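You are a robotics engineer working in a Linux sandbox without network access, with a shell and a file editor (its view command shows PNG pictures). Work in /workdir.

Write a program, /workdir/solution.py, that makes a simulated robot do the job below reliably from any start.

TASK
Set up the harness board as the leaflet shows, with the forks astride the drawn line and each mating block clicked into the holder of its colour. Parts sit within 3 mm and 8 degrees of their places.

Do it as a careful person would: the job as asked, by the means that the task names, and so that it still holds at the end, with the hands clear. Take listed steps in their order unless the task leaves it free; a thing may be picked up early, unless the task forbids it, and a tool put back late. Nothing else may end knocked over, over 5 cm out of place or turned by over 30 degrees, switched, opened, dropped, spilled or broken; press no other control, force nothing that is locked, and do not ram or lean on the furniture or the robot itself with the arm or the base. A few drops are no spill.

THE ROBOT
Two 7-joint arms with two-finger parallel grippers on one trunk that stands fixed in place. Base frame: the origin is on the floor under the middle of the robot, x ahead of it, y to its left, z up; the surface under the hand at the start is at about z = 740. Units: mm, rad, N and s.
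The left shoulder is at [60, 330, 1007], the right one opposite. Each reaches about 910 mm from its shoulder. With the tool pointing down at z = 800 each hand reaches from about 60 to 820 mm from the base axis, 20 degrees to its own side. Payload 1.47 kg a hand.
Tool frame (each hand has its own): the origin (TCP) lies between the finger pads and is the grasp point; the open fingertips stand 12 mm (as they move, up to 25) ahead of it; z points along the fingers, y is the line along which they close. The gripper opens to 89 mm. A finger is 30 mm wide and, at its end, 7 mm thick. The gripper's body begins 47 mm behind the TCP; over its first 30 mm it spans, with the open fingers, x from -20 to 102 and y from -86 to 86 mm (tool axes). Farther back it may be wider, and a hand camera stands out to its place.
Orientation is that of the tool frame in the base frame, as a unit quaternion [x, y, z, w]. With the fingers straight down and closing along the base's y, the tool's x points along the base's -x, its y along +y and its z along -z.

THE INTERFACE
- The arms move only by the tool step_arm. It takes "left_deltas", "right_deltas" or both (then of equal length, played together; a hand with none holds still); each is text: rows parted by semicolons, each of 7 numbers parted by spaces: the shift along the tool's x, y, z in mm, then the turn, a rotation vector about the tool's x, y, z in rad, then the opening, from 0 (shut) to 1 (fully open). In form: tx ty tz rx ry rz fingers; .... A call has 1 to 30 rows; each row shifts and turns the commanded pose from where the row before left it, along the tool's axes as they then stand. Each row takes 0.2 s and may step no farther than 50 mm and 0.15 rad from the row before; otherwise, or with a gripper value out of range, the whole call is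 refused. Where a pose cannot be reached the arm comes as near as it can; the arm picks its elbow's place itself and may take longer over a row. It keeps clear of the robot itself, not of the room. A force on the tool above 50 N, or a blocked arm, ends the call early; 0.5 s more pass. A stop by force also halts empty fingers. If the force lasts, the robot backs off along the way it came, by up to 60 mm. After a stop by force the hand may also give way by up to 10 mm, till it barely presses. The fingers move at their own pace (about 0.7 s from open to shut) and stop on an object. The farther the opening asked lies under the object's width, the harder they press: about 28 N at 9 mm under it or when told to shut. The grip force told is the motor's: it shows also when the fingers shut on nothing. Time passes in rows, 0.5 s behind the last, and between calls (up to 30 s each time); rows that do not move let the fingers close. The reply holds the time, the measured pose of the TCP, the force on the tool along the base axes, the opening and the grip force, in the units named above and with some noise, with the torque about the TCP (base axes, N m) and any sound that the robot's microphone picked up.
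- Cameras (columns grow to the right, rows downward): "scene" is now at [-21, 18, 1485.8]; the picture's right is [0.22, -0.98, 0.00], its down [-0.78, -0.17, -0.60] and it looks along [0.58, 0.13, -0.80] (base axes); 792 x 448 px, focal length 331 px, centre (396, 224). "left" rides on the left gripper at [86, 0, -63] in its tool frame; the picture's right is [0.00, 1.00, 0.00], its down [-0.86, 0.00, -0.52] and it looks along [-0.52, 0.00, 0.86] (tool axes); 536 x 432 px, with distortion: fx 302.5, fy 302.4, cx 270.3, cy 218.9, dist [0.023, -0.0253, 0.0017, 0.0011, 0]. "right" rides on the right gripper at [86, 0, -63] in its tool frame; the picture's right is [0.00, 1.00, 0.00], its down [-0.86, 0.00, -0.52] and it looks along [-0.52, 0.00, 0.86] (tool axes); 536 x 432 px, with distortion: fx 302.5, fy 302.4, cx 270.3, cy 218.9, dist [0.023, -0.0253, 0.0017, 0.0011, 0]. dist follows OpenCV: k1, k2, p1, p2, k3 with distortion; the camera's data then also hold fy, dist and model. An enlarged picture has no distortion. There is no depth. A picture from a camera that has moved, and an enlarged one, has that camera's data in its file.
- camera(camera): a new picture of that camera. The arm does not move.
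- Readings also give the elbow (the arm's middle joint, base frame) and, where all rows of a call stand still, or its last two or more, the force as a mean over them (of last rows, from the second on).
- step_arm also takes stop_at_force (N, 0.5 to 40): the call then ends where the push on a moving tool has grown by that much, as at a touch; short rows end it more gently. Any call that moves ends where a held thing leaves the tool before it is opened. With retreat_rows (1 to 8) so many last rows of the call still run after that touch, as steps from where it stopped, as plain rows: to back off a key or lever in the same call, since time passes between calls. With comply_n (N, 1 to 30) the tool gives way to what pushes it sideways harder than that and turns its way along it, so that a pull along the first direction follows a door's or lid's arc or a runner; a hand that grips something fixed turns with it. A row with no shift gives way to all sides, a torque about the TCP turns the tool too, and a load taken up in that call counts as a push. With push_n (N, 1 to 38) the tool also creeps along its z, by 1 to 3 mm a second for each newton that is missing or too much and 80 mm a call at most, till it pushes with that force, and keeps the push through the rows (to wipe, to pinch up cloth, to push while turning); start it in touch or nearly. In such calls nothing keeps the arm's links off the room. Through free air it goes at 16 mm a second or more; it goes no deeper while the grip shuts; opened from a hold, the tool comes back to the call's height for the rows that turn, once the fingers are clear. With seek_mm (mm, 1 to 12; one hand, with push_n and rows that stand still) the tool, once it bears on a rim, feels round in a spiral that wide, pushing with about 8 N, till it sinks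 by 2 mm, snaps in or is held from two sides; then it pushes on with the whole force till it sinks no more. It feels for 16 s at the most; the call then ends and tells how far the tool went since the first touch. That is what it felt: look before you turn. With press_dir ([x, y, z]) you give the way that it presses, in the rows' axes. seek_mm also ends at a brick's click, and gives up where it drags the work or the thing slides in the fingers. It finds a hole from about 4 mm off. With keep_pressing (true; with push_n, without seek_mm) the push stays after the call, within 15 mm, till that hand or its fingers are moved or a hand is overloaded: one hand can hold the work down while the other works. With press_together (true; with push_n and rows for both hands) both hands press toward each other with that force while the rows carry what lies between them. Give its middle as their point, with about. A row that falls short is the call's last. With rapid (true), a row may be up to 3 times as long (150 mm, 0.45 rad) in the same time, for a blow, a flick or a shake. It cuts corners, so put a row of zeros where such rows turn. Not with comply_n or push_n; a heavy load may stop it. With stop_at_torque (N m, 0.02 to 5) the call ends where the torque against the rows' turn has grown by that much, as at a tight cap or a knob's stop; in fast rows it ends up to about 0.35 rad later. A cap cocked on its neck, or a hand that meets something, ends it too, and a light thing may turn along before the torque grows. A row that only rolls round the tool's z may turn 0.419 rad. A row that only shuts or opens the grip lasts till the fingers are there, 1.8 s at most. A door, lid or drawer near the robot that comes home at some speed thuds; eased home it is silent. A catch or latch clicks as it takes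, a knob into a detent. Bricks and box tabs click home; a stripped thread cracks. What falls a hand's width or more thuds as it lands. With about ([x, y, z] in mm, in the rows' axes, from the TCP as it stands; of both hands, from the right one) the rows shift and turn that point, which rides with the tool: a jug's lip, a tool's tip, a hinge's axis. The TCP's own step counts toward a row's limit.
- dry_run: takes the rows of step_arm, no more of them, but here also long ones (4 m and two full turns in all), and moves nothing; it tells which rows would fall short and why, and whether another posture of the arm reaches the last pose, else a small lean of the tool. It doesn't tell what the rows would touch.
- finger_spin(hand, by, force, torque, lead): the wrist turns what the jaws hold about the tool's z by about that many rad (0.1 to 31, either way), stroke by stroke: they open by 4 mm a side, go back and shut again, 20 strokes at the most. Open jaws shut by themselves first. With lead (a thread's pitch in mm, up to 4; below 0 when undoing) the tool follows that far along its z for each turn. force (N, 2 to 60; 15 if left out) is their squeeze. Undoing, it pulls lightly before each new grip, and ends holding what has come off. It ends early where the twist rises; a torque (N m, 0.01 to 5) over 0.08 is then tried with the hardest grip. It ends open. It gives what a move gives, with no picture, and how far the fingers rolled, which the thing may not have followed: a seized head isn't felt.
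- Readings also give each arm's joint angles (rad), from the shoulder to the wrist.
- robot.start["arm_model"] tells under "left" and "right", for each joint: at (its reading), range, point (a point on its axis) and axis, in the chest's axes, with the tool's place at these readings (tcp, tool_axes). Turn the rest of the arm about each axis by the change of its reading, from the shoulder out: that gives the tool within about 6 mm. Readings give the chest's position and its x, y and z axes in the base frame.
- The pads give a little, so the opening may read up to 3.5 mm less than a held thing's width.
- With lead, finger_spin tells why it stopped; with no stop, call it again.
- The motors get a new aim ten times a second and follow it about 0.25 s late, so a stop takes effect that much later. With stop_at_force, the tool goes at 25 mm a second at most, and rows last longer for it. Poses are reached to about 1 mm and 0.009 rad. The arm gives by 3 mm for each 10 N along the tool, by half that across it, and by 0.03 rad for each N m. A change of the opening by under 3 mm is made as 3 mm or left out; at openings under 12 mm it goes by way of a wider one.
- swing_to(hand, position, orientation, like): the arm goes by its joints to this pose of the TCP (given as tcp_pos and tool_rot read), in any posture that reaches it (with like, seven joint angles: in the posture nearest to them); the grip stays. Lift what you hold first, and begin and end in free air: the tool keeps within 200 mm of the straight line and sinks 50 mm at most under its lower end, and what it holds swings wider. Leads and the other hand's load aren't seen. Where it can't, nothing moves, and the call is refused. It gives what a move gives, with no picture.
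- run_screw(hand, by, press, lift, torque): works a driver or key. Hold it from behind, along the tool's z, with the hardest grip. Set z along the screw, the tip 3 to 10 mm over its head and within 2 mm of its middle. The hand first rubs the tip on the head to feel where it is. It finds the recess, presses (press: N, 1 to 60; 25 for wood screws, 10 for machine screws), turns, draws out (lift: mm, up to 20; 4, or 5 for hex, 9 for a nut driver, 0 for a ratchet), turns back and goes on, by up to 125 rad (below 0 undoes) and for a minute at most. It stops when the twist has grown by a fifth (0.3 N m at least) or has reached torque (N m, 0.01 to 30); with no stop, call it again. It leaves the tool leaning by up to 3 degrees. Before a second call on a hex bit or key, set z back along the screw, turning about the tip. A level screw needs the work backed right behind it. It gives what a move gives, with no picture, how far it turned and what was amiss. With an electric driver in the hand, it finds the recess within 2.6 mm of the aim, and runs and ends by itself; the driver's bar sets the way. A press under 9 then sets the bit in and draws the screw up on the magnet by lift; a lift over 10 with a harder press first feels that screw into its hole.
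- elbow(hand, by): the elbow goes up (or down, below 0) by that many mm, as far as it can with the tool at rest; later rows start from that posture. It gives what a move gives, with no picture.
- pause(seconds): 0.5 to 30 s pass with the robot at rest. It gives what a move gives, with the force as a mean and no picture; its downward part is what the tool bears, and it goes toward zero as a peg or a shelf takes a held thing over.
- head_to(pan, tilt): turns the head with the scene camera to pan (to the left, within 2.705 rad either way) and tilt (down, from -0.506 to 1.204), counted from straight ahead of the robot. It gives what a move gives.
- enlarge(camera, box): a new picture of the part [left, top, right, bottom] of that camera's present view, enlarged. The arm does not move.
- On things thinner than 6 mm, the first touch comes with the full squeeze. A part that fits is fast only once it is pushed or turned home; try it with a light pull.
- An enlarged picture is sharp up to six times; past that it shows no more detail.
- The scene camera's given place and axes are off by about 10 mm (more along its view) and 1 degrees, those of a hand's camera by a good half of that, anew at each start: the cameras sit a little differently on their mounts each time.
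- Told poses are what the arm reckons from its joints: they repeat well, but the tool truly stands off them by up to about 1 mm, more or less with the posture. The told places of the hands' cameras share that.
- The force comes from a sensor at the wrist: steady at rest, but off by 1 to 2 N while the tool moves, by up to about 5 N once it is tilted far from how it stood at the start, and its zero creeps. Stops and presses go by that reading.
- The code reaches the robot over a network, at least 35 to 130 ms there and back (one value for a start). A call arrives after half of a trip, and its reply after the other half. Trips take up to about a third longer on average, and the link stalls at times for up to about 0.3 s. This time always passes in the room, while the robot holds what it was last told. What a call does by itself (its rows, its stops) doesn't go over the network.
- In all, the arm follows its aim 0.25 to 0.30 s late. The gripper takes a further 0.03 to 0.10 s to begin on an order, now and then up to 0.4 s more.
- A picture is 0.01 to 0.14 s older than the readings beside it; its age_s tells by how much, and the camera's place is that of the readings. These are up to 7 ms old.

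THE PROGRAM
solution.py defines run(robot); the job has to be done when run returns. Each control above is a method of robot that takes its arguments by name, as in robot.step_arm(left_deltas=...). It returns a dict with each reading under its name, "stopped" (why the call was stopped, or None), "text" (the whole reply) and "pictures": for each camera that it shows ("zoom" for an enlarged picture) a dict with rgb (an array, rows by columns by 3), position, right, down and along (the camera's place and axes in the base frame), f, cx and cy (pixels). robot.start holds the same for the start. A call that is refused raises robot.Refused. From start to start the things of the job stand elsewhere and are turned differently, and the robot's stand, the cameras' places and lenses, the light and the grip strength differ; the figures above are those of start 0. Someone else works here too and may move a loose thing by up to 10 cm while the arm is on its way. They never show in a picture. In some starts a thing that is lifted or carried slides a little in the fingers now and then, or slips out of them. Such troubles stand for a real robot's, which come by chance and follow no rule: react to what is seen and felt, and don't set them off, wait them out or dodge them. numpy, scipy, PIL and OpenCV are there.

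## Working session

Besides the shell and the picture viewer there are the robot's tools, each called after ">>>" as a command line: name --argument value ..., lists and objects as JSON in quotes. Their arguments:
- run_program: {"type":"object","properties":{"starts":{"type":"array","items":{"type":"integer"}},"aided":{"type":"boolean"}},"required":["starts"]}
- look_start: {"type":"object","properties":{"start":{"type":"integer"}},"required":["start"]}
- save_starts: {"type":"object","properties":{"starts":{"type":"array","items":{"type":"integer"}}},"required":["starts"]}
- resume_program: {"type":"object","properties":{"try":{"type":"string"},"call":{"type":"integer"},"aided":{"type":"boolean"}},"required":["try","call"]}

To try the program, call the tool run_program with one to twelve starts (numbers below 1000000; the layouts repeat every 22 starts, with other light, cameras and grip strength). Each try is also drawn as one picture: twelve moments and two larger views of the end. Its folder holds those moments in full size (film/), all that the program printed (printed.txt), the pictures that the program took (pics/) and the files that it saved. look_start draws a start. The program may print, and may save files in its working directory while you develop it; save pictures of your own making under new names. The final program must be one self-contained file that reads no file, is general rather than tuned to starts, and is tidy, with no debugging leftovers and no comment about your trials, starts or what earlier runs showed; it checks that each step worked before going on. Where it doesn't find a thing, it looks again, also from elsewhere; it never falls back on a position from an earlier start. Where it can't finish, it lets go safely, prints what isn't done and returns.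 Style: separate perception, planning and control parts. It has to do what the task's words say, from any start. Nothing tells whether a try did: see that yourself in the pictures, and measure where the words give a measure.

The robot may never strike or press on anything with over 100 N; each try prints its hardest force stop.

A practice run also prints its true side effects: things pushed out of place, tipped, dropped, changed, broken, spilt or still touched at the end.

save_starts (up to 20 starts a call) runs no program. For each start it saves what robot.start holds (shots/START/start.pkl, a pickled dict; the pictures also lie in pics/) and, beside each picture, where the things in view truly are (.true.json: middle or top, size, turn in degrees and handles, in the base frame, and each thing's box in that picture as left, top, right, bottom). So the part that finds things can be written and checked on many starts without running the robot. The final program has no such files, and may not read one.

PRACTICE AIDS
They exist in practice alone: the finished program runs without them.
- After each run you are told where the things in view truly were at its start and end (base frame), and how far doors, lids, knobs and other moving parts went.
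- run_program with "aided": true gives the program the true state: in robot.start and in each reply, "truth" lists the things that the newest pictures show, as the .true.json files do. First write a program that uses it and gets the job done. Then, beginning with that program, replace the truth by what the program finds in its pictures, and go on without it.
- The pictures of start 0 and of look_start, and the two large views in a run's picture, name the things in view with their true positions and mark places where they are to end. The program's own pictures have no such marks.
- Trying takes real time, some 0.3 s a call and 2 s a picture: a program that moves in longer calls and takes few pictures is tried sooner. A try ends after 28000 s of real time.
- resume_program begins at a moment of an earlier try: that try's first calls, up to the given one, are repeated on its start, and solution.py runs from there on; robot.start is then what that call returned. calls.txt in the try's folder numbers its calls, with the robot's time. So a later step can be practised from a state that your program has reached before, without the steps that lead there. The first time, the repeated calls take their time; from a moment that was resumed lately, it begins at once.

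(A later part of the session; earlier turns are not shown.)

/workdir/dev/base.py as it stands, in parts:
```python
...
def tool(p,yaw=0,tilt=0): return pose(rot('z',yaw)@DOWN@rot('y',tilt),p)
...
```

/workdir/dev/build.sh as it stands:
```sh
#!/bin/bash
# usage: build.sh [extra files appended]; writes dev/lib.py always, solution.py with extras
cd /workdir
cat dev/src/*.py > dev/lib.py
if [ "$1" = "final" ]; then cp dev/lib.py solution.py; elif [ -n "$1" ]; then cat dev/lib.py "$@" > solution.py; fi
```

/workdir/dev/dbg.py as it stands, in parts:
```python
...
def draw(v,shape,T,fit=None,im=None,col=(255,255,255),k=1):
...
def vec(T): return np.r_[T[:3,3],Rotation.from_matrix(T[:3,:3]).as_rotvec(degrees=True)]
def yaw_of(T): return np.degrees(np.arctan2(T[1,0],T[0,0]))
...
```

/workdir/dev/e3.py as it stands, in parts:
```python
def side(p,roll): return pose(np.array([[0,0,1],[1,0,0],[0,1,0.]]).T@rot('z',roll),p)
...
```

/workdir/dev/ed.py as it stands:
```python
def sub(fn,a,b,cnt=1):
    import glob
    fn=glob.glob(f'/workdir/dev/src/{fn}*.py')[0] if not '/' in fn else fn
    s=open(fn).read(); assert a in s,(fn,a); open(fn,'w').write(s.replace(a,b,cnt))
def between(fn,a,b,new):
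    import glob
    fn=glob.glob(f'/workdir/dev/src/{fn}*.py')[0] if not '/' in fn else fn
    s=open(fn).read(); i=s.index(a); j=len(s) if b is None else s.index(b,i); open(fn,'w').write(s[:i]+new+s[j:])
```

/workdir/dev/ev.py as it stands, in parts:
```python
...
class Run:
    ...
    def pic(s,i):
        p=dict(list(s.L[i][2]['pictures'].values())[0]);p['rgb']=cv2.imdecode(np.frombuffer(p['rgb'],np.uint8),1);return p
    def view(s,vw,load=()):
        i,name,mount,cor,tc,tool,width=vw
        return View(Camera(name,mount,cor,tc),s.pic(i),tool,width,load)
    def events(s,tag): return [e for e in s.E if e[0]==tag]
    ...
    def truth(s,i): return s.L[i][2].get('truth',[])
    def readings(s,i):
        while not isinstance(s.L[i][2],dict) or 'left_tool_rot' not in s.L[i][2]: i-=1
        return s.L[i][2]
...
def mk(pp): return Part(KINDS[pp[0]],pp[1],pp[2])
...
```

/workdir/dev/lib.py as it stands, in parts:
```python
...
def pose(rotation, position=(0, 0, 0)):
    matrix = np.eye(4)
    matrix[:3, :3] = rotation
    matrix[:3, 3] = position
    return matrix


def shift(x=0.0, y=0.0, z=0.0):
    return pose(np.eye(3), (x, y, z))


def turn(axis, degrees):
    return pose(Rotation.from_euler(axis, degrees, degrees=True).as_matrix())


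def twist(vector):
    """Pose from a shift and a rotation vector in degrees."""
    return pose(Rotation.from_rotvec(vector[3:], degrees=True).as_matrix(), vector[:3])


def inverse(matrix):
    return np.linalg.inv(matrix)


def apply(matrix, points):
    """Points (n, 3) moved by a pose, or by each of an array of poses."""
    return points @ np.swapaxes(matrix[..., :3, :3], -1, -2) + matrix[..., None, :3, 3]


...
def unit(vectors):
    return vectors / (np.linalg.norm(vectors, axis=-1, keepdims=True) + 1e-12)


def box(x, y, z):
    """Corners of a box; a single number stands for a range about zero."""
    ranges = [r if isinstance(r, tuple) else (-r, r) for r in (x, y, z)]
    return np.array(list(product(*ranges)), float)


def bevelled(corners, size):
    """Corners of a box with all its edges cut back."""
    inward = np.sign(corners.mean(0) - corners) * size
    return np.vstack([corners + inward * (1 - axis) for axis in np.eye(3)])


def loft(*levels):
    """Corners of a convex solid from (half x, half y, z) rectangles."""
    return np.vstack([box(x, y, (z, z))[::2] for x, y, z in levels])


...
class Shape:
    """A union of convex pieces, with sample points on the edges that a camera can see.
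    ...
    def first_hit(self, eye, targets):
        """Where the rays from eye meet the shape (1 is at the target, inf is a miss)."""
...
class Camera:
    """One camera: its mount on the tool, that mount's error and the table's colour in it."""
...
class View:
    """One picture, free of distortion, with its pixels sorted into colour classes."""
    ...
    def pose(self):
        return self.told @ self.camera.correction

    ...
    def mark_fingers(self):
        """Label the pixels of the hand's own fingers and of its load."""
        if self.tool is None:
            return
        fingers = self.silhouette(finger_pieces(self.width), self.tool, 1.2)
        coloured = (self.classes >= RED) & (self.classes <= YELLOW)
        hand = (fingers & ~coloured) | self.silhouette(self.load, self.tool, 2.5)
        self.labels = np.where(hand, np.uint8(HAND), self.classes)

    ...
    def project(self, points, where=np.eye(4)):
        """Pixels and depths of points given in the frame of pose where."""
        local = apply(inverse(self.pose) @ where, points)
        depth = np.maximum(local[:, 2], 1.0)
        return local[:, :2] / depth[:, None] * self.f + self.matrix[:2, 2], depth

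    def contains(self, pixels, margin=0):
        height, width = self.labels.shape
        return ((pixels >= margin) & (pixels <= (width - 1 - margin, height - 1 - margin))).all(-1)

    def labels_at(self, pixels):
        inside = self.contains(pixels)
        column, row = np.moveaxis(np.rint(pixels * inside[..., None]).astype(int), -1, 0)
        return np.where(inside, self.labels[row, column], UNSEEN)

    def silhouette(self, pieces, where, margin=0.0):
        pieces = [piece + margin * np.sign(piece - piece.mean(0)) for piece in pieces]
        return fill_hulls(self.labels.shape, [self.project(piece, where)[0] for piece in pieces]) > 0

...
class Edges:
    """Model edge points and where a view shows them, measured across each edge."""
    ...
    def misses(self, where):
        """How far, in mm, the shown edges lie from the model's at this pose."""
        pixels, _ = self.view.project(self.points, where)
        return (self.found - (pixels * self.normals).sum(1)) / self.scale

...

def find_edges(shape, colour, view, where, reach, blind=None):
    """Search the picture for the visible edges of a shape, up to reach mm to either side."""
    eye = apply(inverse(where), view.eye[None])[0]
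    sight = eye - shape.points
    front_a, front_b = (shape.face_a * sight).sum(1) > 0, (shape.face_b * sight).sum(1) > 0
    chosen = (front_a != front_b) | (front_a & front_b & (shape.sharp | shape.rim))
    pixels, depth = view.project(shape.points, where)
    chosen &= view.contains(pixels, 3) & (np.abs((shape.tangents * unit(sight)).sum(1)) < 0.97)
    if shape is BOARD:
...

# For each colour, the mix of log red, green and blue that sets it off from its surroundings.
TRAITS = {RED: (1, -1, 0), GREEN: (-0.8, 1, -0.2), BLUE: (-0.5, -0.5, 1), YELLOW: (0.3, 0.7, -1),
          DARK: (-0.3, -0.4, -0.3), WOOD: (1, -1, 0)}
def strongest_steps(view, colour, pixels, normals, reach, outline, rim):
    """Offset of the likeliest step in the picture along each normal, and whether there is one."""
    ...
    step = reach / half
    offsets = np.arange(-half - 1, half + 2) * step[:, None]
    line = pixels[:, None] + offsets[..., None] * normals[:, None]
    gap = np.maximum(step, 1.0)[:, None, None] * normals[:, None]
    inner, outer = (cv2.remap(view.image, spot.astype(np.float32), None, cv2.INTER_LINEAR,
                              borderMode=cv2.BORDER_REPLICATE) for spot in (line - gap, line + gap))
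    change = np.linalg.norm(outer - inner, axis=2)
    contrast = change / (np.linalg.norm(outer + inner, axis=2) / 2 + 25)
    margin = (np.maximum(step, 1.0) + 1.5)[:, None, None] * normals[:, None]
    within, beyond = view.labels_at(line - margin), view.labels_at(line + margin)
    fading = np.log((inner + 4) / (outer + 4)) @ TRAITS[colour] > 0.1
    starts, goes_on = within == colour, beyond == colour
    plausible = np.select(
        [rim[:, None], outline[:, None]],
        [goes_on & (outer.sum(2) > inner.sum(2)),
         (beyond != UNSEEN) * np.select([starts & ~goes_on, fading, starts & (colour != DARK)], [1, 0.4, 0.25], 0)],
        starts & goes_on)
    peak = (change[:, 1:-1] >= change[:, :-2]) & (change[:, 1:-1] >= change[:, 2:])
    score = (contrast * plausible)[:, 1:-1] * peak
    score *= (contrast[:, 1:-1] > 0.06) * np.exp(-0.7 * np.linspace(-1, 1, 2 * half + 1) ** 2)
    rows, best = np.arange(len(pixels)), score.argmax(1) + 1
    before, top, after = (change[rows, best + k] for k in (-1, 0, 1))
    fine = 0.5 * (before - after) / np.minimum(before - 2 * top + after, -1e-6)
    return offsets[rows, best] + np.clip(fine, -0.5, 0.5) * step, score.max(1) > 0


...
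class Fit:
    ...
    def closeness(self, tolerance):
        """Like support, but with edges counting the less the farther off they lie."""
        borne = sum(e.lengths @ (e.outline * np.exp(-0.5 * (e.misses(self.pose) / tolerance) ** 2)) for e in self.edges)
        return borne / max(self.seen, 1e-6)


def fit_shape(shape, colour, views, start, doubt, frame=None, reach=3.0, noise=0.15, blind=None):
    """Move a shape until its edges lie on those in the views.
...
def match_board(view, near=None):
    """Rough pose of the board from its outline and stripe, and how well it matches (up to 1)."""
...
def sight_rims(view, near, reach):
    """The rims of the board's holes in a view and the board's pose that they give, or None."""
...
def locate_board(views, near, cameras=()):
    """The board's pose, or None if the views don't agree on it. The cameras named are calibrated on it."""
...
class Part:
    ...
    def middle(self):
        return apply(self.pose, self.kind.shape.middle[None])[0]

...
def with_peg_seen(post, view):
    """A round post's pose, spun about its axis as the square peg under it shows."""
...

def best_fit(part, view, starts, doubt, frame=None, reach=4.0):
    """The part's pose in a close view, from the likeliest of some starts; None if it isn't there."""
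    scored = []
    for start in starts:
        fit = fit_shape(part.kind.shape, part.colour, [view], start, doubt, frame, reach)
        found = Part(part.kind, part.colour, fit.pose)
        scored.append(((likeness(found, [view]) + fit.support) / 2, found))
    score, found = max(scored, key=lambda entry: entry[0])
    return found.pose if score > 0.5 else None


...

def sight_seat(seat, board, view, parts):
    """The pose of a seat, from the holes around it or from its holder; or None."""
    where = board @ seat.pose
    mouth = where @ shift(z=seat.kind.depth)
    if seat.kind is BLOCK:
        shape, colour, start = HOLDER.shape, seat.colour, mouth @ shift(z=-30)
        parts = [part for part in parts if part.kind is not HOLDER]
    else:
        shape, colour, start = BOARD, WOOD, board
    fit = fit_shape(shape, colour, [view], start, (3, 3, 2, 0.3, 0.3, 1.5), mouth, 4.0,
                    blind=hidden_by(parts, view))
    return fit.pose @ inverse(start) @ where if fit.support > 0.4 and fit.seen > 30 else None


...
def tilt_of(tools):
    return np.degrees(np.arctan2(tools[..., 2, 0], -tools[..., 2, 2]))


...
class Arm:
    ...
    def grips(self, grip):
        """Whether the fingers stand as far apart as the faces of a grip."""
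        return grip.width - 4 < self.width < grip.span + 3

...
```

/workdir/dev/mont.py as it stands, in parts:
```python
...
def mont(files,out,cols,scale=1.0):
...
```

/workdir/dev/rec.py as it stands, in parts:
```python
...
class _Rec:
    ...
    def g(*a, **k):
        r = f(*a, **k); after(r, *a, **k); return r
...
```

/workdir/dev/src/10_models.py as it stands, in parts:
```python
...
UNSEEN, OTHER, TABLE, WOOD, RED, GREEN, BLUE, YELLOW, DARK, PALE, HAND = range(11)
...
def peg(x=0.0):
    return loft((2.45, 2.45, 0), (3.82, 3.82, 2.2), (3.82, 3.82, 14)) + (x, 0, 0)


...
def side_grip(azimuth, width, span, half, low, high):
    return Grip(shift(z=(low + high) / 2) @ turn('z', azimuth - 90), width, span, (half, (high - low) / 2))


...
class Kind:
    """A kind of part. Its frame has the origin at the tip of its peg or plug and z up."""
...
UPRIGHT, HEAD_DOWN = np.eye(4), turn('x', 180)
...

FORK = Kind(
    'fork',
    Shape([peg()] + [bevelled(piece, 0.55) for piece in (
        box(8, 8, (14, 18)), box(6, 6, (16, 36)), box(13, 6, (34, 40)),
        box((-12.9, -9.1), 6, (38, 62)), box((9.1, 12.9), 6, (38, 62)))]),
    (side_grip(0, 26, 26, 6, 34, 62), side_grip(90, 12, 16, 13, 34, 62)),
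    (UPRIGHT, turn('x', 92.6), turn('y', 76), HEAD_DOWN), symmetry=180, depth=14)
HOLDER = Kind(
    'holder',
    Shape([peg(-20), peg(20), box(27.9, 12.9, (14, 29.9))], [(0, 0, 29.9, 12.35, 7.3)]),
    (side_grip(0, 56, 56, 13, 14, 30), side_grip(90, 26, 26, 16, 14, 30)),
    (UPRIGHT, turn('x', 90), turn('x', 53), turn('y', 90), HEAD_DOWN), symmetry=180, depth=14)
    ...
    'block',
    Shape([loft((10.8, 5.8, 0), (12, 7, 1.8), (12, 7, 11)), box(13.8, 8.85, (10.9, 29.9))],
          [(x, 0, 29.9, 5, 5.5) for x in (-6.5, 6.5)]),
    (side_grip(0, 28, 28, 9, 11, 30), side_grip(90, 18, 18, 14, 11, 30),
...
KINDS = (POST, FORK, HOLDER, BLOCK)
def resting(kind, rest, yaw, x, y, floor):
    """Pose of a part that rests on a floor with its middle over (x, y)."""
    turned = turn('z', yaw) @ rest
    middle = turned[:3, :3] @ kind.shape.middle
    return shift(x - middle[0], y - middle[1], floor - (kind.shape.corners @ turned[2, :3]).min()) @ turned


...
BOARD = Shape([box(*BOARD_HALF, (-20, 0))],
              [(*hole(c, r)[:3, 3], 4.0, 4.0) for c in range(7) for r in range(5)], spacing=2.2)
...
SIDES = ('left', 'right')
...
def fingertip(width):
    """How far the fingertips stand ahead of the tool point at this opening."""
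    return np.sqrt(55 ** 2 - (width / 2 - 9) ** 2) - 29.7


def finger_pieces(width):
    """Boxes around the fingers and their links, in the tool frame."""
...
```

View /workdir/dev/a.png

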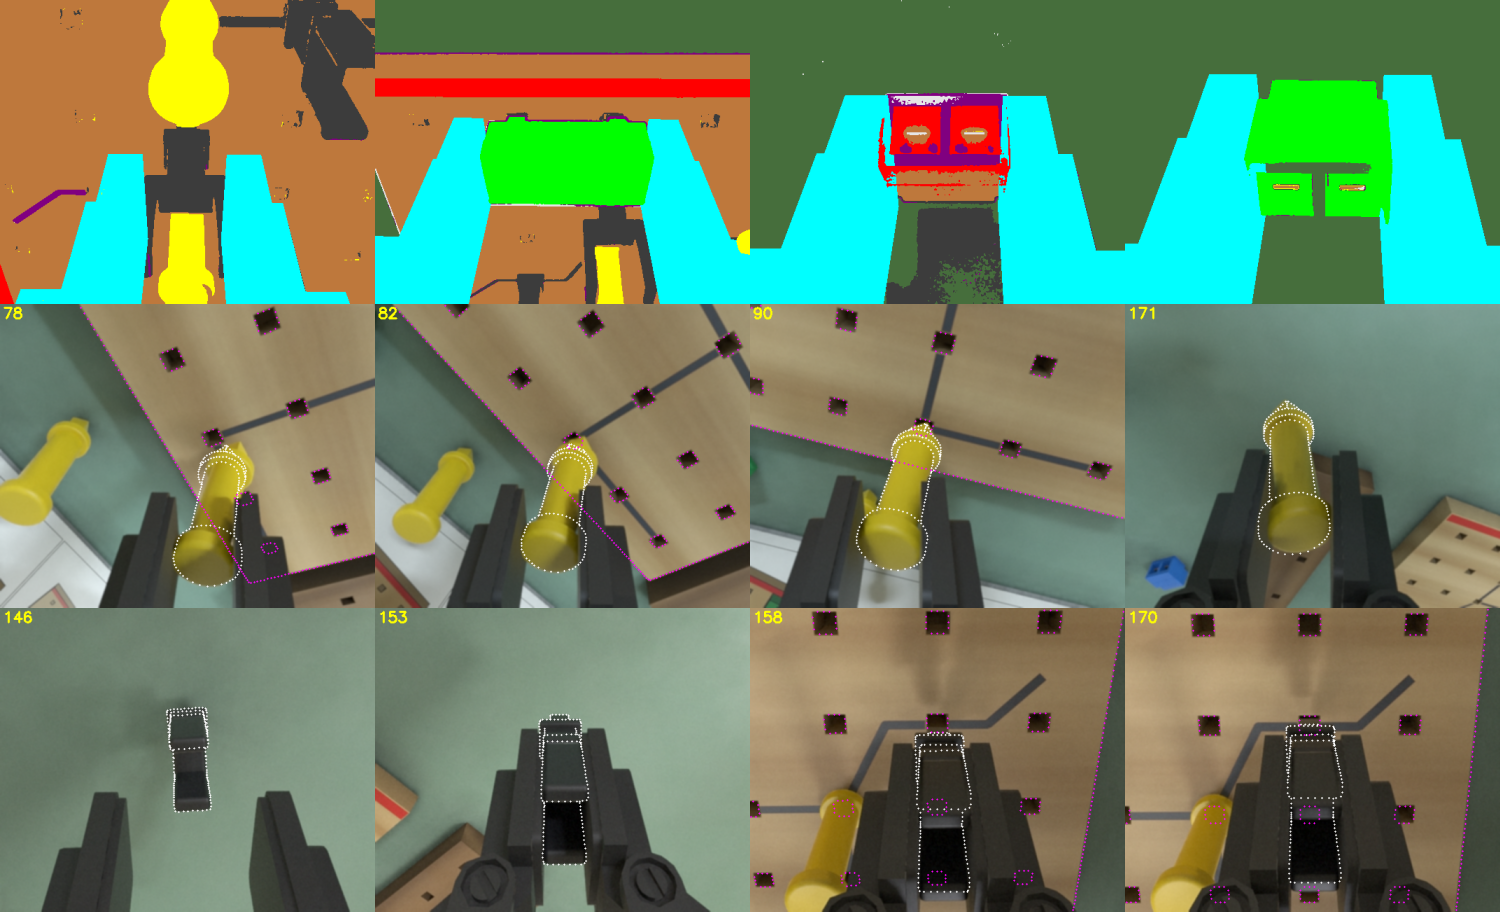

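```bash
cd /workdir/dev && export OMP_NUM_THREADS=1 OPENBLAS_NUM_THREADS=1 && python - <<'E'
from ed import *
between('20','def find_edges(','# For each colour, the mix','''def visible_edges(shape, view, where, blind=None):
    """Which edge points of a shape a view should show, their pixels, normals and pixels per mm.

    Also tells which of them lie against the background.
    """
    eye = apply(inverse(where), view.eye[None])[0]
    sight = eye - shape.points
    front_a, front_b = (shape.face_a * sight).sum(1) > 0, (shape.face_b * sight).sum(1) > 0
    chosen = (front_a != front_b) | (front_a & front_b & (shape.sharp | shape.rim))
    pixels, depth = view.project(shape.points, where)
    chosen &= view.contains(pixels, 3) & (np.abs((shape.tangents * unit(sight)).sum(1)) < 0.97)
    if shape is BOARD:
        chosen &= shape.rim
    index = np.flatnonzero(chosen)
    points, sight = shape.points[index], sight[index]
    across = unit(np.cross(shape.tangents[index], sight))
    across *= np.sign((across * shape.outward[index]).sum(1, keepdims=True))
    hit = shape.first_hit(eye, points + 0.3 * across)
    keep = (hit > 1 - 1.0 / depth[index]) | shape.rim[index]
    if blind is not None:
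        column, row = np.rint(pixels[index]).astype(int).T
        keep &= ~blind[row, column]
    keep &= view.labels_at(pixels[index]) != UNSEEN
    index, points, across = index[keep], points[keep], across[keep]
    pixels = pixels[index]
    tangents = unit(view.project(points + 0.1 * shape.tangents[index], where)[0] - pixels)
    normals = np.c_[-tangents[:, 1], tangents[:, 0]]
    outside = view.project(points + 0.1 * across, where)[0] - pixels
    normals *= np.sign((normals * outside).sum(1, keepdims=True))
    return index, pixels, normals, view.f / depth[index], np.isinf(hit[keep]) & ~shape.rim[index]


def find_edges(shape, colour, view, where, reach, blind=None):
    """Search the picture for the visible edges of a shape, up to reach mm to either side.

    With a colour, the outline of that colour counts; without one, any edge does.
    """
    visible = visible_edges(shape, view, where, blind)
    index, pixels, normals, scale, outline = (each[view.labels_at(visible[1]) != HAND] for each in visible)
    rim, lengths = shape.rim[index], shape.lengths[index]
    offsets, good = strongest_steps(view, colour, pixels, normals, np.maximum(reach * scale, 2.5), outline, rim)
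    counted = rim if shape is BOARD else outline | (colour is None)
    return Edges(view, shape.points[index][good], normals[good], ((pixels * normals).sum(1) + offsets)[good],
                 scale[good], lengths[good], counted[good], lengths[counted].sum())


''')
sub('20','''    margin = (np.maximum(step, 1.0) + 1.5)[:, None, None] * normals[:, None]
    within, beyond = view.labels_at(line - margin), view.labels_at(line + margin)
    fading = np.log((inner + 4) / (outer + 4)) @ TRAITS[colour] > 0.1
    starts, goes_on = within == colour, beyond == colour
    plausible = np.select(
        [rim[:, None], outline[:, None]],
        [goes_on & (outer.sum(2) > inner.sum(2)),
         (beyond != UNSEEN) * np.select([starts & ~goes_on, fading, starts & (colour != DARK)], [1, 0.4, 0.25], 0)],
        starts & goes_on)
''','''    if colour is None:
        plausible = 1 / (contrast + 0.2)
    else:
        margin = (np.maximum(step, 1.0) + 1.5)[:, None, None] * normals[:, None]
        within, beyond = view.labels_at(line - margin), view.labels_at(line + margin)
        fading = np.log((inner + 4) / (outer + 4)) @ TRAITS[colour] > 0.1
        starts, goes_on = within == colour, beyond == colour
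        on_outline = np.select([starts & ~goes_on, fading, starts & (colour != DARK)], [1, 0.4, 0.25], 0)
        plausible = np.select([rim[:, None], outline[:, None]],
                              [goes_on & (outer.sum(2) > inner.sum(2)), on_outline * (beyond != UNSEEN)],
                              starts & goes_on)
''')
sub('20','''        fingers = self.silhouette(finger_pieces(self.width), self.tool, 1.2)''','''        fingers = self.silhouette(finger_pieces(self.width), self.tool, 1.2)''')
between('28','def best_fit(','def sight_seat(','''def edge_strengths(view, scale, blind):
    """For each of eight directions, how clearly each pixel lies on an edge across it: from -0.3 to 0.7."""
    slopes = [cv2.Sobel(view.image, cv2.CV_32F, *order, ksize=3) / 4 for order in ((1, 0), (0, 1))]
    brightness = np.linalg.norm(view.image, axis=2) + 25
    size = 2 * int(0.3 * scale) + 1
    strengths = []
    for angle in np.arange(8) * np.pi / 8:
        across, lengthwise = (np.linalg.norm(float(np.cos(a)) * slopes[0] + float(np.sin(a)) * slopes[1], axis=2)
                              for a in (angle, angle + np.pi / 2))
        strength = np.clip(((across - lengthwise) / brightness - 0.03) / 0.12, 0, 1)
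        strength = cv2.blur(cv2.dilate(strength, np.ones((size, size))), (size, size)) - 0.3
        strengths.append(np.where((view.labels == HAND) | blind, 0, strength))
    return np.array(strengths)


def search(shape, view, starts, shifts, blind):
    """For each start and each shift of it, the length of edge that a view bears out."""
    strengths = edge_strengths(view, view.f / np.linalg.norm(view.eye - starts[0][:3, 3]), blind)
    into_view = inverse(view.pose)
    scores = []
    for start in starts:
        index, _, normals, _, _ = visible_edges(shape, view, start)
        directions = np.rint(np.arctan2(normals[:, 1], normals[:, 0]) / (np.pi / 8)).astype(int) % 8
        local = apply(into_view @ start, shape.points[index]) + (shifts @ into_view[:3, :3].T)[:, None]
        pixels = local[..., :2] / local[..., 2:] * view.f + view.matrix[:2, 2]
        column, row = np.moveaxis(np.clip(np.rint(pixels), 0, np.array(view.labels.shape[::-1]) - 1).astype(int), -1, 0)
        scores.append(strengths[directions, row, column] @ shape.lengths[index])
    return np.array(scores)


def sight(part, view, frame, turns, shifts, doubt, blind=False):
    """A part's pose in a close view, or None if it isn't there.

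    It is sought at all pairs of the turns and shifts given in a frame, and then fitted.
    """
    shape = part.kind.shape
    starts = np.array([frame @ twist((0, 0, 0, *angles)) @ inverse(frame) @ part.pose for angles in turns])
    moves = shifts @ frame[:3, :3].T
    scores = search(shape, view, starts, moves, blind)
    unlikely = 0.012 * (np.linalg.norm(shifts, axis=1) + np.minimum(np.linalg.norm(turns, axis=1), 20)[:, None] / 2)
    scores = scores / max(scores.max(), 1) - unlikely
    fits = []
    for index in np.argsort(-scores.max(1))[:4]:
        best = scores[index].argmax()
        fit = fit_shape(shape, None, [view], shift(*moves[best]) @ starts[index], doubt, frame, 1.2,
                        blind=None if blind is False else blind)
        fits.append((fit.closeness(0.3) - unlikely[index, best], fit))
    fit = max(fits, key=lambda entry: entry[0])[1]
    sight.fit = fit
    return fit.pose if fit.support > 0.45 else None


def lattice(*ranges):
    """All triples from three ranges, each given as (greatest, step) or as a list of values."""
    return np.array(list(product(*(np.arange(-r[0], r[0] + 0.01, r[1]) if isinstance(r, tuple) else r for r in ranges))))


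def sight_resting(part, view):
    """The pose of a part that rests near where it is thought to be, or None."""
    lying = abs(part.pose[2, 2]) < 0.5
    yaws = [0] if part.kind.round and not lying else np.add.outer([0, 90, 180, -90][:1 + 3 * lying], np.arange(-12, 13, 3))
    return sight(part, view, shift(*part.middle), lattice([0], [0], np.ravel(yaws)), lattice((6, 0.75), (6, 0.75), [0]),
                 (2, 2, 0.8, 1, 1, 3))


def sight_held(part, view):
    """The pose of a part in the fingers, where it may have slid or swung; or None."""
    pads = view.tool @ shift(z=fingertip(view.width) - 12)
    if part.kind.round:
        pads[:3, 3] = apply(part.pose, part.kind.grips[0].frame[None, :3, 3])[0]
    rolls = (6, 2) if part.kind.round else [0]
    where = sight(part, view, pads, lattice(rolls, (21, 1.5), [0]), lattice((7, 0.7), (0.7, 0.7), (9, 1)),
                  (1.5, 0.7, 1.5, 3 if part.kind.round else 0.7, 2, 0.7))
    if where is None or not part.kind.round:
        return where
    return with_peg_seen(Part(part.kind, part.colour, where), view)


''')
E
cd .. && dev/build.sh && cat > dev/t18.py <<'E'
from ev import *
def tru(R,i,p):
    c=[t for t in R.truth(i) if p.kind.name in t['name'] and 'rack' not in t['name']]
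    return min(c,key=lambda t:np.linalg.norm(t['centre']-p.middle)) if c else None
def one(d):
    R=Run(d);out=[];prev=None
    for e in R.E:
        if e[0] not in('rest','held'): continue
        v=R.view(e[1]);p=mk(e[2]);t0=time.time()
        if e[0]=='held' and prev is not None and prev[0]=='held' and prev[1] is not None: p.pose=v.tool@prev[1]
        T=(sight_resting if e[0]=='rest' else sight_held)(p,v);f=sight.fit;prev=(e[0],None if T is None else inverse(v.tool)@T)
        q=Part(p.kind,p.colour,f.pose if T is None else T);t=tru(R,e[1][0],q)
        tl=np.degrees(np.arccos(np.clip(q.pose[2,2],-1,1)))
        out.append((d,e[1][0],e[0],p.kind.name,round(tilt_of(v.tool)),round(v.width),q.middle-t['centre'],tl-t['tilt'],f.support,f.closeness(0.3),time.time()-t0,q.pose))
    return out
if __name__=='__main__':
    from multiprocessing import Pool
    with Pool(2) as P: O=sum(P.map(one,sys.argv[1:]),[])
    pickle.dump(O,open('/workdir/dev/t18.pkl','wb'))
    for k in ('post','fork','holder','block'):
        for tag in('rest','held'):
            o=[x for x in O if x[2]==tag and x[3]==k]
            if not o: continue
            E=np.array([x[6] for x in o]);print(k,tag,len(o),'mean',E.mean(0),'sd',E.std(0),'tilt %.1f'%np.abs([x[7] for x in o]).mean(),'sup %.2f min %.2f'%(np.mean([x[8] for x in o]),min(x[8] for x in o)),'t %.1f'%np.mean([x[10] for x in o]))
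            for x in o:
                if np.abs(x[6]-np.median(E,0)).max()>2 or abs(x[7])>2.2 or x[8]<0.55: print('    ',x[0],x[1],'tilt',x[4],'w',x[5],x[6],'%.1f %.2f %.2f'%x[7:10])
E
python dev/t18.py 017_start0 017_start4 017_start5 017_start6
```

```text
post rest 15 mean [-0.38 -0.29  0.46] sd [0.8  0.85 0.4 ] tilt 0.2 sup 0.88 min 0.79 t 0.1
     017_start6 126 tilt -25 w 34 [ 0.69 -2.48  0.98] 0.2 0.81 0.74
post held 31 mean [-0.07  0.08 -0.61] sd [1.61 1.87 1.23] tilt 0.9 sup 0.83 min 0.45 t 1.7
     017_start4 132 tilt -25 w 20 [ 0.18 -1.99 -0.73] 0.6 0.89 0.76
     017_start5 78 tilt 0 w 19 [ 4.97  7.   -4.51] 0.9 0.48 0.37
     017_start5 171 tilt 0 w 19 [4.98 4.18 3.93] 8.0 0.45 0.36
     017_start6 75 tilt -13 w 20 [ 0.23 -2.53  0.21] -0.6 0.87 0.77
     017_start6 133 tilt -26 w 20 [ 1.8  -2.07 -0.3 ] 0.8 0.80 0.72
     017_start6 137 tilt -27 w 20 [ 0.64 -3.23 -0.06] -1.7 0.87 0.75
fork rest 11 mean [-0.64 -0.07 -1.06] sd [0.94 0.47 0.36] tilt 0.4 sup 0.93 min 0.87 t 0.1
     017_start4 147 tilt 0 w 40 [-2.78 -0.38 -1.15] 1.0 0.87 0.72
fork held 28 mean [-1.   -0.31 -2.31] sd [1.23 1.31 0.9 ] tilt 1.0 sup 0.95 min 0.87 t 0.3
     017_start0 157 tilt 0 w 26 [ 0.68  2.44 -3.34] 1.9 0.97 0.77
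     017_start0 195 tilt 0 w 26 [ 1.73  1.37 -2.7 ] -0.6 0.95 0.80
     017_start0 214 tilt 0 w 26 [-0.93  0.66  0.01] 1.0 0.95 0.79
     017_start0 263 tilt 12 w 12 [-0.85  1.99 -2.89] 1.9 1.00 0.89
     017_start4 154 tilt -1 w 26 [-3.4   2.36 -3.51] 1.1 0.89 0.71
     017_start4 206 tilt 0 w 26 [-3.28 -0.02 -3.26] -0.3 0.96 0.83
     017_start4 244 tilt -12 w 12 [ 1.64  0.81 -1.96] 0.6 1.00 0.89
holder rest 7 mean [-0.43 -0.09 -0.18] sd [0.83 0.73 0.43] tilt 0.3 sup 0.99 min 0.97 t 0.1
holder held 16 mean [-0.46  0.16 -0.71] sd [0.69 0.62 0.54] tilt 0.4 sup 0.96 min 0.88 t 0.4
block rest 11 mean [-0.12 -0.07  0.47] sd [0.53 0.66 0.3 ] tilt 0.3 sup 0.95 min 0.88 t 0.1
block held 22 mean [-0.07  0.01 -0.21] sd [0.71 0.45 0.62] tilt 0.3 sup 0.94 min 0.86 t 0.3
     017_start4 366 tilt -1 w 28 [-2.05  0.34 -1.28] 0.5 0.90 0.81
```

```bash
cd /workdir && export OMP_NUM_THREADS=1 OPENBLAS_NUM_THREADS=1 && cat > dev/t19.py <<'E'
from ev import *
import collections
K=KINDS[int(sys.argv[1])];acc=collections.defaultdict(list);ims=[]
for d in sys.argv[2:]:
    R=Run(d);prev=None
    for e in R.E:
        if e[0] not in('rest','held') : continue
        was,prev=prev,e
        p=mk(e[2])
        if p.kind is not K or p.pose[2,2]<0.98: continue
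        v=R.view(e[1])
        if e[0]=='rest': z=740
        elif was[0]=='rest': z=740+v.tool[2,3]-R.readings(e[1][0]-2)[f'{e[1][1]}_tcp_pos'][2]
        else: continue
        T=(sight_resting if e[0]=='rest' else sight_held)(p,v)
        if T is None: continue
        m=apply(T,K.shape.middle[None])[0];m=v.eye+(m-v.eye)*(z+K.shape.middle[2]-v.eye[2])/(m[2]-v.eye[2])
        T=shift(*m[:2],z)@turn('z',yaw_of(T))
        f=fit_shape(K.shape,None,[v],T,(2,2,0.01,0.1,0.1,2),reach=1.2);ed=f.edges[0];mm=ed.misses(f.pose)
        if e[0]=='held': ims.append(draw(v,K.shape,f.pose,k=2)[120:760,280:800])
        px=v.project(ed.points,f.pose)[0];eye=apply(inverse(f.pose),v.eye[None])[0];ax=int(abs(eye[1])>abs(eye[0]));sg=np.sign(eye[ax])
        for q,n,x in zip(ed.points,ed.normals,mm):
            i=np.argmin(np.linalg.norm(K.shape.points-q,axis=1));t=np.abs(K.shape.tangents[i]);a=t.argmax()
            if t[a]<0.99: continue
            q=q.copy();q[ax]*=sg;q[1-ax]=abs(q[1-ax]);key=['%.1f'%c for c in q];key[a]='*'
            acc[('xy'[ax],*key,'up' if n[1]<-0.7 else 'down' if n[1]>0.7 else 'side')].append(x)
for k in sorted(acc):
    if len(acc[k])>25: print(*k,len(acc[k]),np.round(np.percentile(acc[k],[25,50,75]),2))
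mont(ims[:6],'/workdir/dev/a.png',3,0.9)
E
python dev/t19.py 1 017_start0 017_start4 017_start6
```

```text
x * 6.0 39.5 side 60 [-0.16 -0.07  0.06]
x * 6.0 61.5 side 27 [-0.3  -0.21 -0.09]
x * 8.0 17.4 side 88 [-0.16 -0.11  0.  ]
x -9.7 6.0 * side 103 [-0.15 -0.1  -0.04]
x 12.3 6.0 * side 105 [-0.18 -0.03  0.07]
x 12.9 * 38.5 up 31 [-0.38 -0.25  0.06]
x 13.0 * 34.5 up 47 [-0.08  0.03  0.15]
x 3.8 3.8 * side 44 [-0.05 -0.01  0.01]
x 8.0 * 14.6 up 68 [-0.17 -0.01  0.05]
x 9.1 * 61.5 down 33 [0.1  0.31 0.44]
y * -5.5 40.0 down 39 [-0.52 -0.37  0.32]
y * -6.0 39.5 down 86 [-0.52 -0.42 -0.21]
y * 3.8 2.2 up 46 [-0.02  0.1   0.22]
y * 6.0 34.5 up 222 [-0.25 -0.03  0.09]
y * 8.0 14.6 up 133 [-0.06  0.04  0.15]
y 12.9 * 61.5 side 92 [-0.26 -0.13 -0.03]
y 12.9 5.5 * side 210 [-0.2  -0.14 -0.09]
y 13.0 * 39.5 side 32 [-0.16 -0.05  0.03]
y 13.0 5.5 * side 41 [-0.39 -0.3  -0.24]
y 3.8 3.8 * side 93 [-0.1  -0.01  0.1 ]
y 6.0 5.5 * side 327 [-0.2  -0.09  0.08]
y 8.0 * 17.4 side 230 [-0.17 -0.07  0.02]
y 8.0 7.5 * side 54 [-0.29 -0.14 -0.05]
y 9.1 -5.5 * side 330 [-0.14  0.04  0.14]
```

View /workdir/dev/a.png

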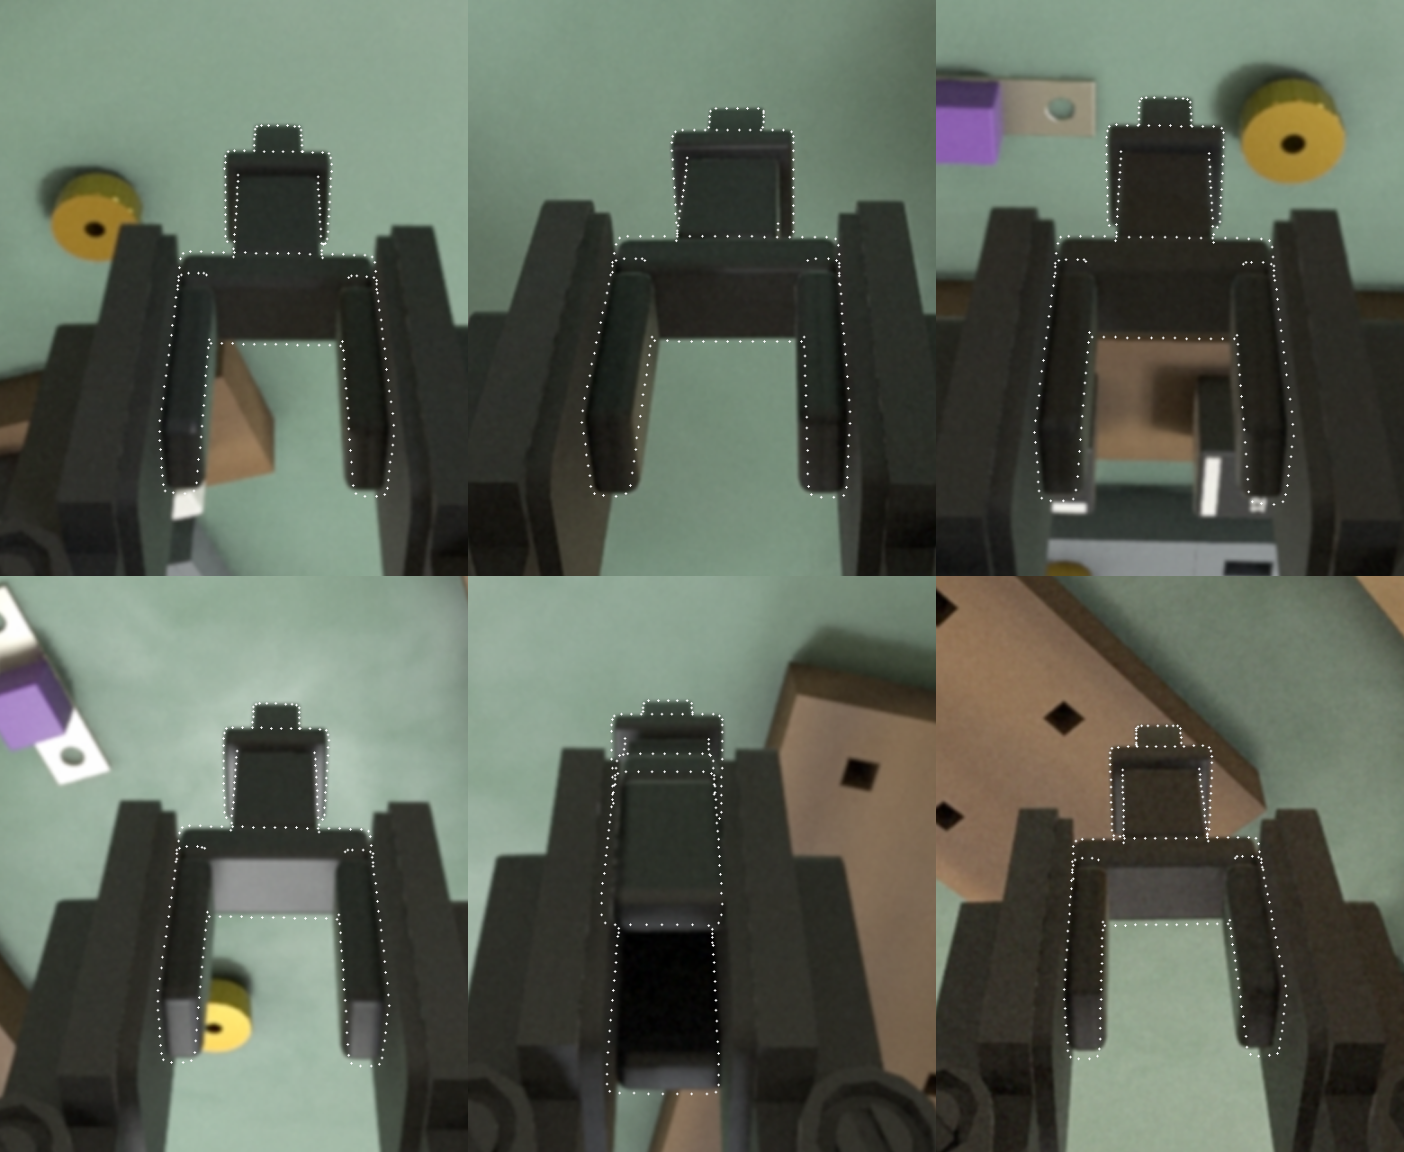

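```bash
cd /workdir && export OMP_NUM_THREADS=1 OPENBLAS_NUM_THREADS=1 && cat > dev/t20.py <<'E'
from ev import *
from scipy.optimize import minimize
K=KINDS[int(sys.argv[1])];data=[]
for d in sys.argv[2:]:
    R=Run(d);prev=None
    for e in R.E:
        if e[0] not in('rest','held') : continue
        was,prev=prev,e
        p=mk(e[2])
        if p.kind is not K or 0.05<abs(p.pose[2,2])<0.98: continue
        v=R.view(e[1])
        if e[0]=='rest': z=740
        elif was[0]=='rest': z=740+v.tool[2,3]-R.readings(e[1][0]-2)[f'{e[1][1]}_tcp_pos'][2]
        else: continue
        T=(sight_resting if e[0]=='rest' else sight_held)(p,v)
        if T is None: continue
        up=T[2,2]>0.5
        T0=resting(K,UPRIGHT if up else turn('x',90*np.sign(T[2,1])),yaw_of(T),0,0,z);zm=apply(T0,K.shape.middle[None])[0,2]
        m=apply(T,K.shape.middle[None])[0];m=v.eye+(m-v.eye)*(zm-v.eye[2])/(m[2]-v.eye[2])
        data.append((v,shift(*m[:2])@T0))
if K is FORK:
    p0=np.array([0.85,8,6,13,6,34,40,13,9,62,6.])
    def shape(p): return Shape([peg()]+[bevelled(x,p[0]) for x in (box(p[1],p[1],(14,18)),box(p[2],p[2],(16,36)),box(p[3],p[4],(p[5],p[6])),box((-p[7],-p[8]),p[10],(38,p[9])),box((p[8],p[7]),p[10],(38,p[9])))])
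elif K is HOLDER:
    p0=np.array([27.9,12.9,14,29.9,12.35,7.3])
    def shape(p): return Shape([peg(-20),peg(20),box(p[0],p[1],(p[2],p[3]))],[(0,0,p[3],p[4],p[5])])
else:
    p0=np.array([10.8,5.8,1.8,12,7,13.8,8.85,10.9,29.9,6.5,5,5.5])
    def shape(p): return Shape([loft((p[0],p[1],0),(p[3],p[4],p[2]),(p[3],p[4],11.5)),box(p[5],p[6],(p[7],p[8]))],[(x,0,p[8],p[10],p[11]) for x in(-p[9],p[9])])
def cost(p,S=None):
    S=S or shape(p);c=0
    for view,T in data:
        f=fit_shape(S,None,[view],T,(2,2,0.03,0.1,0.1,2),reach=0.9);c+=1-f.closeness(0.2)
    return c/len(data)+0.003*((p-p0)**2).sum()
print(len(data),cost(p0,K.shape),cost(p0))
p=p0.copy();best=cost(p)
for step in (0.2,0.2,0.1,0.1,0.05,0.05):
    for i in range(len(p)):
        for s in(step,-step):
            q=p.copy();q[i]+=s;c=cost(q)
            if c<best-0.0005: p,best=q,c;break
print(K.name,p,best)
E
(python dev/t20.py 1 017_start0 017_start4 017_start6 &  (python dev/t20.py 2 017_start0 017_start4; python dev/t20.py 3 017_start0 017_start4); wait)
```

```text
14 0.2021768351780547 0.2021768351780547
holder [27.85 12.9  14.3  29.9  12.35  7.3 ] 0.18473834542918524
22 0.39112270419493905 0.35175272251549805
fork [ 0.95  8.    5.7  12.7   5.8  34.   40.1  12.8   9.   61.8   5.8 ] 0.278936686063228
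22 0.22310123072456498 0.22503871042669257
block [10.65  5.75  1.85 12.    7.   14.    8.85 11.1  29.95  6.65  5.05  5.65] 0.1780375083591582
```

```bash
cd /workdir/dev && export OMP_NUM_THREADS=1 OPENBLAS_NUM_THREADS=1 && python - <<'E'
from ed import *
between('10','FORK = Kind(','    (side_grip(0, 26, 26','''FORK = Kind(
    'fork',
    Shape([peg()] + [bevelled(piece, 0.95) for piece in (
        box(8, 8, (14, 18)), box(5.75, 5.75, (16, 36)), box(12.75, 5.8, (34, 40)),
        box((-12.8, -9), 5.8, (37, 61.8)), box((9, 12.8), 5.8, (37, 61.8)))]),
''')
sub('10','box(27.9, 12.9, (14, 29.9))','box(27.85, 12.9, (14.2, 29.9))')
sub('10','''loft((10.8, 5.8, 0), (12, 7, 1.8), (12, 7, 11)), box(13.8, 8.85, (10.9, 29.9))],
          [(x, 0, 29.9, 5, 5.5) for x in (-6.5, 6.5)]),''','''loft((10.65, 5.75, 0), (12, 7, 1.85), (12, 7, 11.5)), box(13.95, 8.85, (11.1, 29.9))],
          [(x, 0, 29.9, 5.05, 5.65) for x in (-6.65, 6.65)]),''')
sub('28','rolls = (6, 2) if','rolls = (12, 3) if')
E
cd .. && dev/build.sh && python dev/t18.py 017_start0 017_start4 017_start5 017_start6 && cat > dev/t21.py <<'E'
from ev import *
R=Run(sys.argv[1]);a,b=int(sys.argv[2]),int(sys.argv[3]);board=R.events('bench')[0][2];cor=R.events('bench')[0][6]
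V=[]
mounts={}
for s in SIDES:
    r=R.L[0][2];c=Camera(s);p=dict(r['pictures'][s]);p['rgb']=cv2.imdecode(np.frombuffer(p['rgb'],np.uint8),1);View(c,p,pose(Rotation.from_quat(r[f'{s}_tool_rot']).as_matrix(),r[f'{s}_tcp_pos']),88.7);c.correction=cor[s];mounts[s]=c
sc=Camera('scene')
for i in range(a,b+1):
    if R.L[i][0]!='camera': continue
    s=R.L[i][1]['camera']
    if s=='scene': near,share=match_board(View(sc,R.pic(i)));print('scene',vec(inverse(board)@near),share);continue
    r=R.readings(i);v=View(mounts[s],R.pic(i),pose(Rotation.from_quat(r[f'{s}_tool_rot']).as_matrix(),r[f'{s}_tcp_pos']),r[f'{s}_width']);V.append(v)
    rough,share=match_board(v,near);g=sight_rims(v,rough,9) if share>0.45 else None;g2=sight_rims(v,board,7)
    print(i,s,'%.2f'%share,vec(inverse(board)@rough)[[0,1,5]],g and vec(inverse(board)@g[1]),'|',g2 and (vec(inverse(board)@g2[1]),np.abs(g2[0].misses(board)).mean().round(1)))
print(locate_board(V,near))
E
python dev/t21.py 017_start6 178 236 | sed 's/array//g;s/np.float64//'
```

```text
post rest 15 mean [-0.38 -0.29  0.46] sd [0.8  0.85 0.4 ] tilt 0.2 sup 0.88 min 0.79 t 0.1
     017_start6 126 tilt -25 w 34 [ 0.69 -2.48  0.98] 0.2 0.81 0.74
post held 31 mean [-0.44 -0.32 -0.61] sd [0.91 1.13 0.6 ] tilt 0.6 sup 0.86 min 0.71 t 2.0
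     017_start6 75 tilt -13 w 20 [ 0.23 -2.53  0.21] -0.6 0.87 0.77
     017_start6 133 tilt -26 w 20 [ 1.8  -2.07 -0.29] 0.7 0.80 0.71
     017_start6 137 tilt -27 w 20 [ 0.64 -3.26 -0.07] -1.7 0.87 0.75
fork rest 11 mean [-0.69 -0.25  0.03] sd [0.79 0.5  0.46] tilt 0.2 sup 0.94 min 0.89 t 0.1
fork held 28 mean [-0.29 -0.47 -0.99] sd [1.28 0.86 1.62] tilt 0.8 sup 0.94 min 0.86 t 0.3
     017_start0 257 tilt 11 w 12 [-2.7  -1.22 -5.27] -0.5 0.86 0.78
     017_start4 183 tilt 0 w 12 [-0.67 -1.65 -2.89] 1.0 0.91 0.75
     017_start6 158 tilt 11 w 12 [-2.   -1.89 -3.43] -0.0 0.89 0.78
     017_start6 162 tilt 17 w 12 [ 1.91 -2.03 -0.84] 1.1 0.92 0.83
     017_start6 166 tilt 18 w 12 [ 2.04 -2.18  0.25] -2.5 0.91 0.77
     017_start6 170 tilt 18 w 12 [ 2.91 -1.14  4.07] -3.0 0.93 0.77
holder rest 7 mean [-0.44 -0.14  0.07] sd [0.81 0.77 0.42] tilt 0.3 sup 0.99 min 0.97 t 0.1
holder held 16 mean [-0.41  0.23 -0.47] sd [0.59 0.52 0.5 ] tilt 0.4 sup 0.96 min 0.88 t 0.3
block rest 11 mean [-0.2  -0.01  0.11] sd [0.61 0.67 0.5 ] tilt 0.3 sup 0.95 min 0.89 t 0.1
block held 22 mean [-0.15  0.09 -0.37] sd [0.71 0.47 0.74] tilt 0.4 sup 0.94 min 0.86 t 0.3
scene [ -4.28 -15.99   0.     0.     0.     0.27] 0.73662144
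187 left 0.42 [-4.33 -3.99  0.27] None | (([ 2.11, -1.94, -4.55,  0.09,  0.23, -0.1 ]), (4.0))
189 left 0.35 [-13.35  -1.04   0.27] None | (([ 1.15, -1.24, -2.84,  0.05,  0.01,  0.09]), (1.2))
191 left 0.86 [-1.36  2.02  0.27] [ 0.17  0.2  -0.68  0.11  0.28  0.07] | (([ 0.17,  0.2 , -0.67,  0.14,  0.28,  0.07]), (0.3))
195 left 0.76 [-1.36  2.02  0.27] [ 0.19  0.26 -0.46  0.09  0.06 -0.  ] | (([ 0.19,  0.27, -0.49,  0.07,  0.05, -0.  ]), (0.2))
197 left 0.86 [1.64 2.03 0.27] [ 0.87  0.96 -0.45  0.17  0.07 -0.01] | (([ 0.85,  0.95, -0.42,  0.17,  0.08, -0.  ]), (0.7))
200 left 0.71 [1.64 2.03 0.27] [-0.12 -0.06 -0.29  0.09  0.2   0.03] | (([-0.12, -0.06, -0.3 ,  0.09,  0.19,  0.03]), (0.2))
202 left 0.83 [1.64 2.03 0.27] [ 0.68  0.92  0.46  0.18  0.18 -0.07] | (([ 0.68,  0.92,  0.45,  0.19,  0.17, -0.07]), (0.8))
204 left 0.27 [ -1.25 -21.98   0.27] None | None
207 left 0.25 [-1.36  2.02  0.27] None | None
209 left 0.83 [-4.36  2.01  0.27] [ 0.02  0.21 -2.    0.15  0.23 -0.02] | (([-0.01,  0.2 , -1.96,  0.2 ,  0.21, -0.01]), (0.8))
213 right 0.50 [25.65 -0.85  0.27] None | (([-1.6 ,  0.96, -2.78, -0.26,  0.22,  0.3 ]), (1.5))
215 right 0.26 [19.64  2.12  0.27] None | None
217 right 0.76 [13.65 -0.91  0.27] [-0.78 -0.49  0.53 -0.28  0.11  0.11] | (([-0.84, -0.49,  0.48, -0.28,  0.12,  0.11]), (0.7))
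220 right 0.84 [-1.35 -0.98  0.27] [-0.41 -0.33  0.02  0.06  0.07  0.09] | (([-0.4 , -0.34,  0.04,  0.09,  0.07,  0.1 ]), (0.4))
222 right 0.82 [-1.35 -0.98  0.27] [ 0.2  -0.73 -0.03 -0.15  0.03  0.13] | (([ 0.18, -0.72, -0.03, -0.12,  0.03,  0.12]), (0.4))
225 right 0.85 [-1.35 -0.98  0.27] [-0.58 -0.4   0.18  0.02 -0.16  0.1 ] | (([-0.58, -0.4 ,  0.18,  0.04, -0.16,  0.1 ]), (0.4))
227 right 0.88 [-1.35 -0.98  0.27] [ 0.02 -0.82  0.2   0.01 -0.21  0.04] | (([ 0.02, -0.82,  0.19,  0.02, -0.19,  0.04]), (0.5))
229 right 0.08 [  1.75 -21.97   0.27] None | None
232 right 0.01 [ 25.94 -60.85   0.27] None | None
234 right 0.40 [10.64  2.08  0.27] None | (([-0.97,  1.2 ,  0.1 ,  0.05,  0.02,  0.03]), (1.1))
None
```

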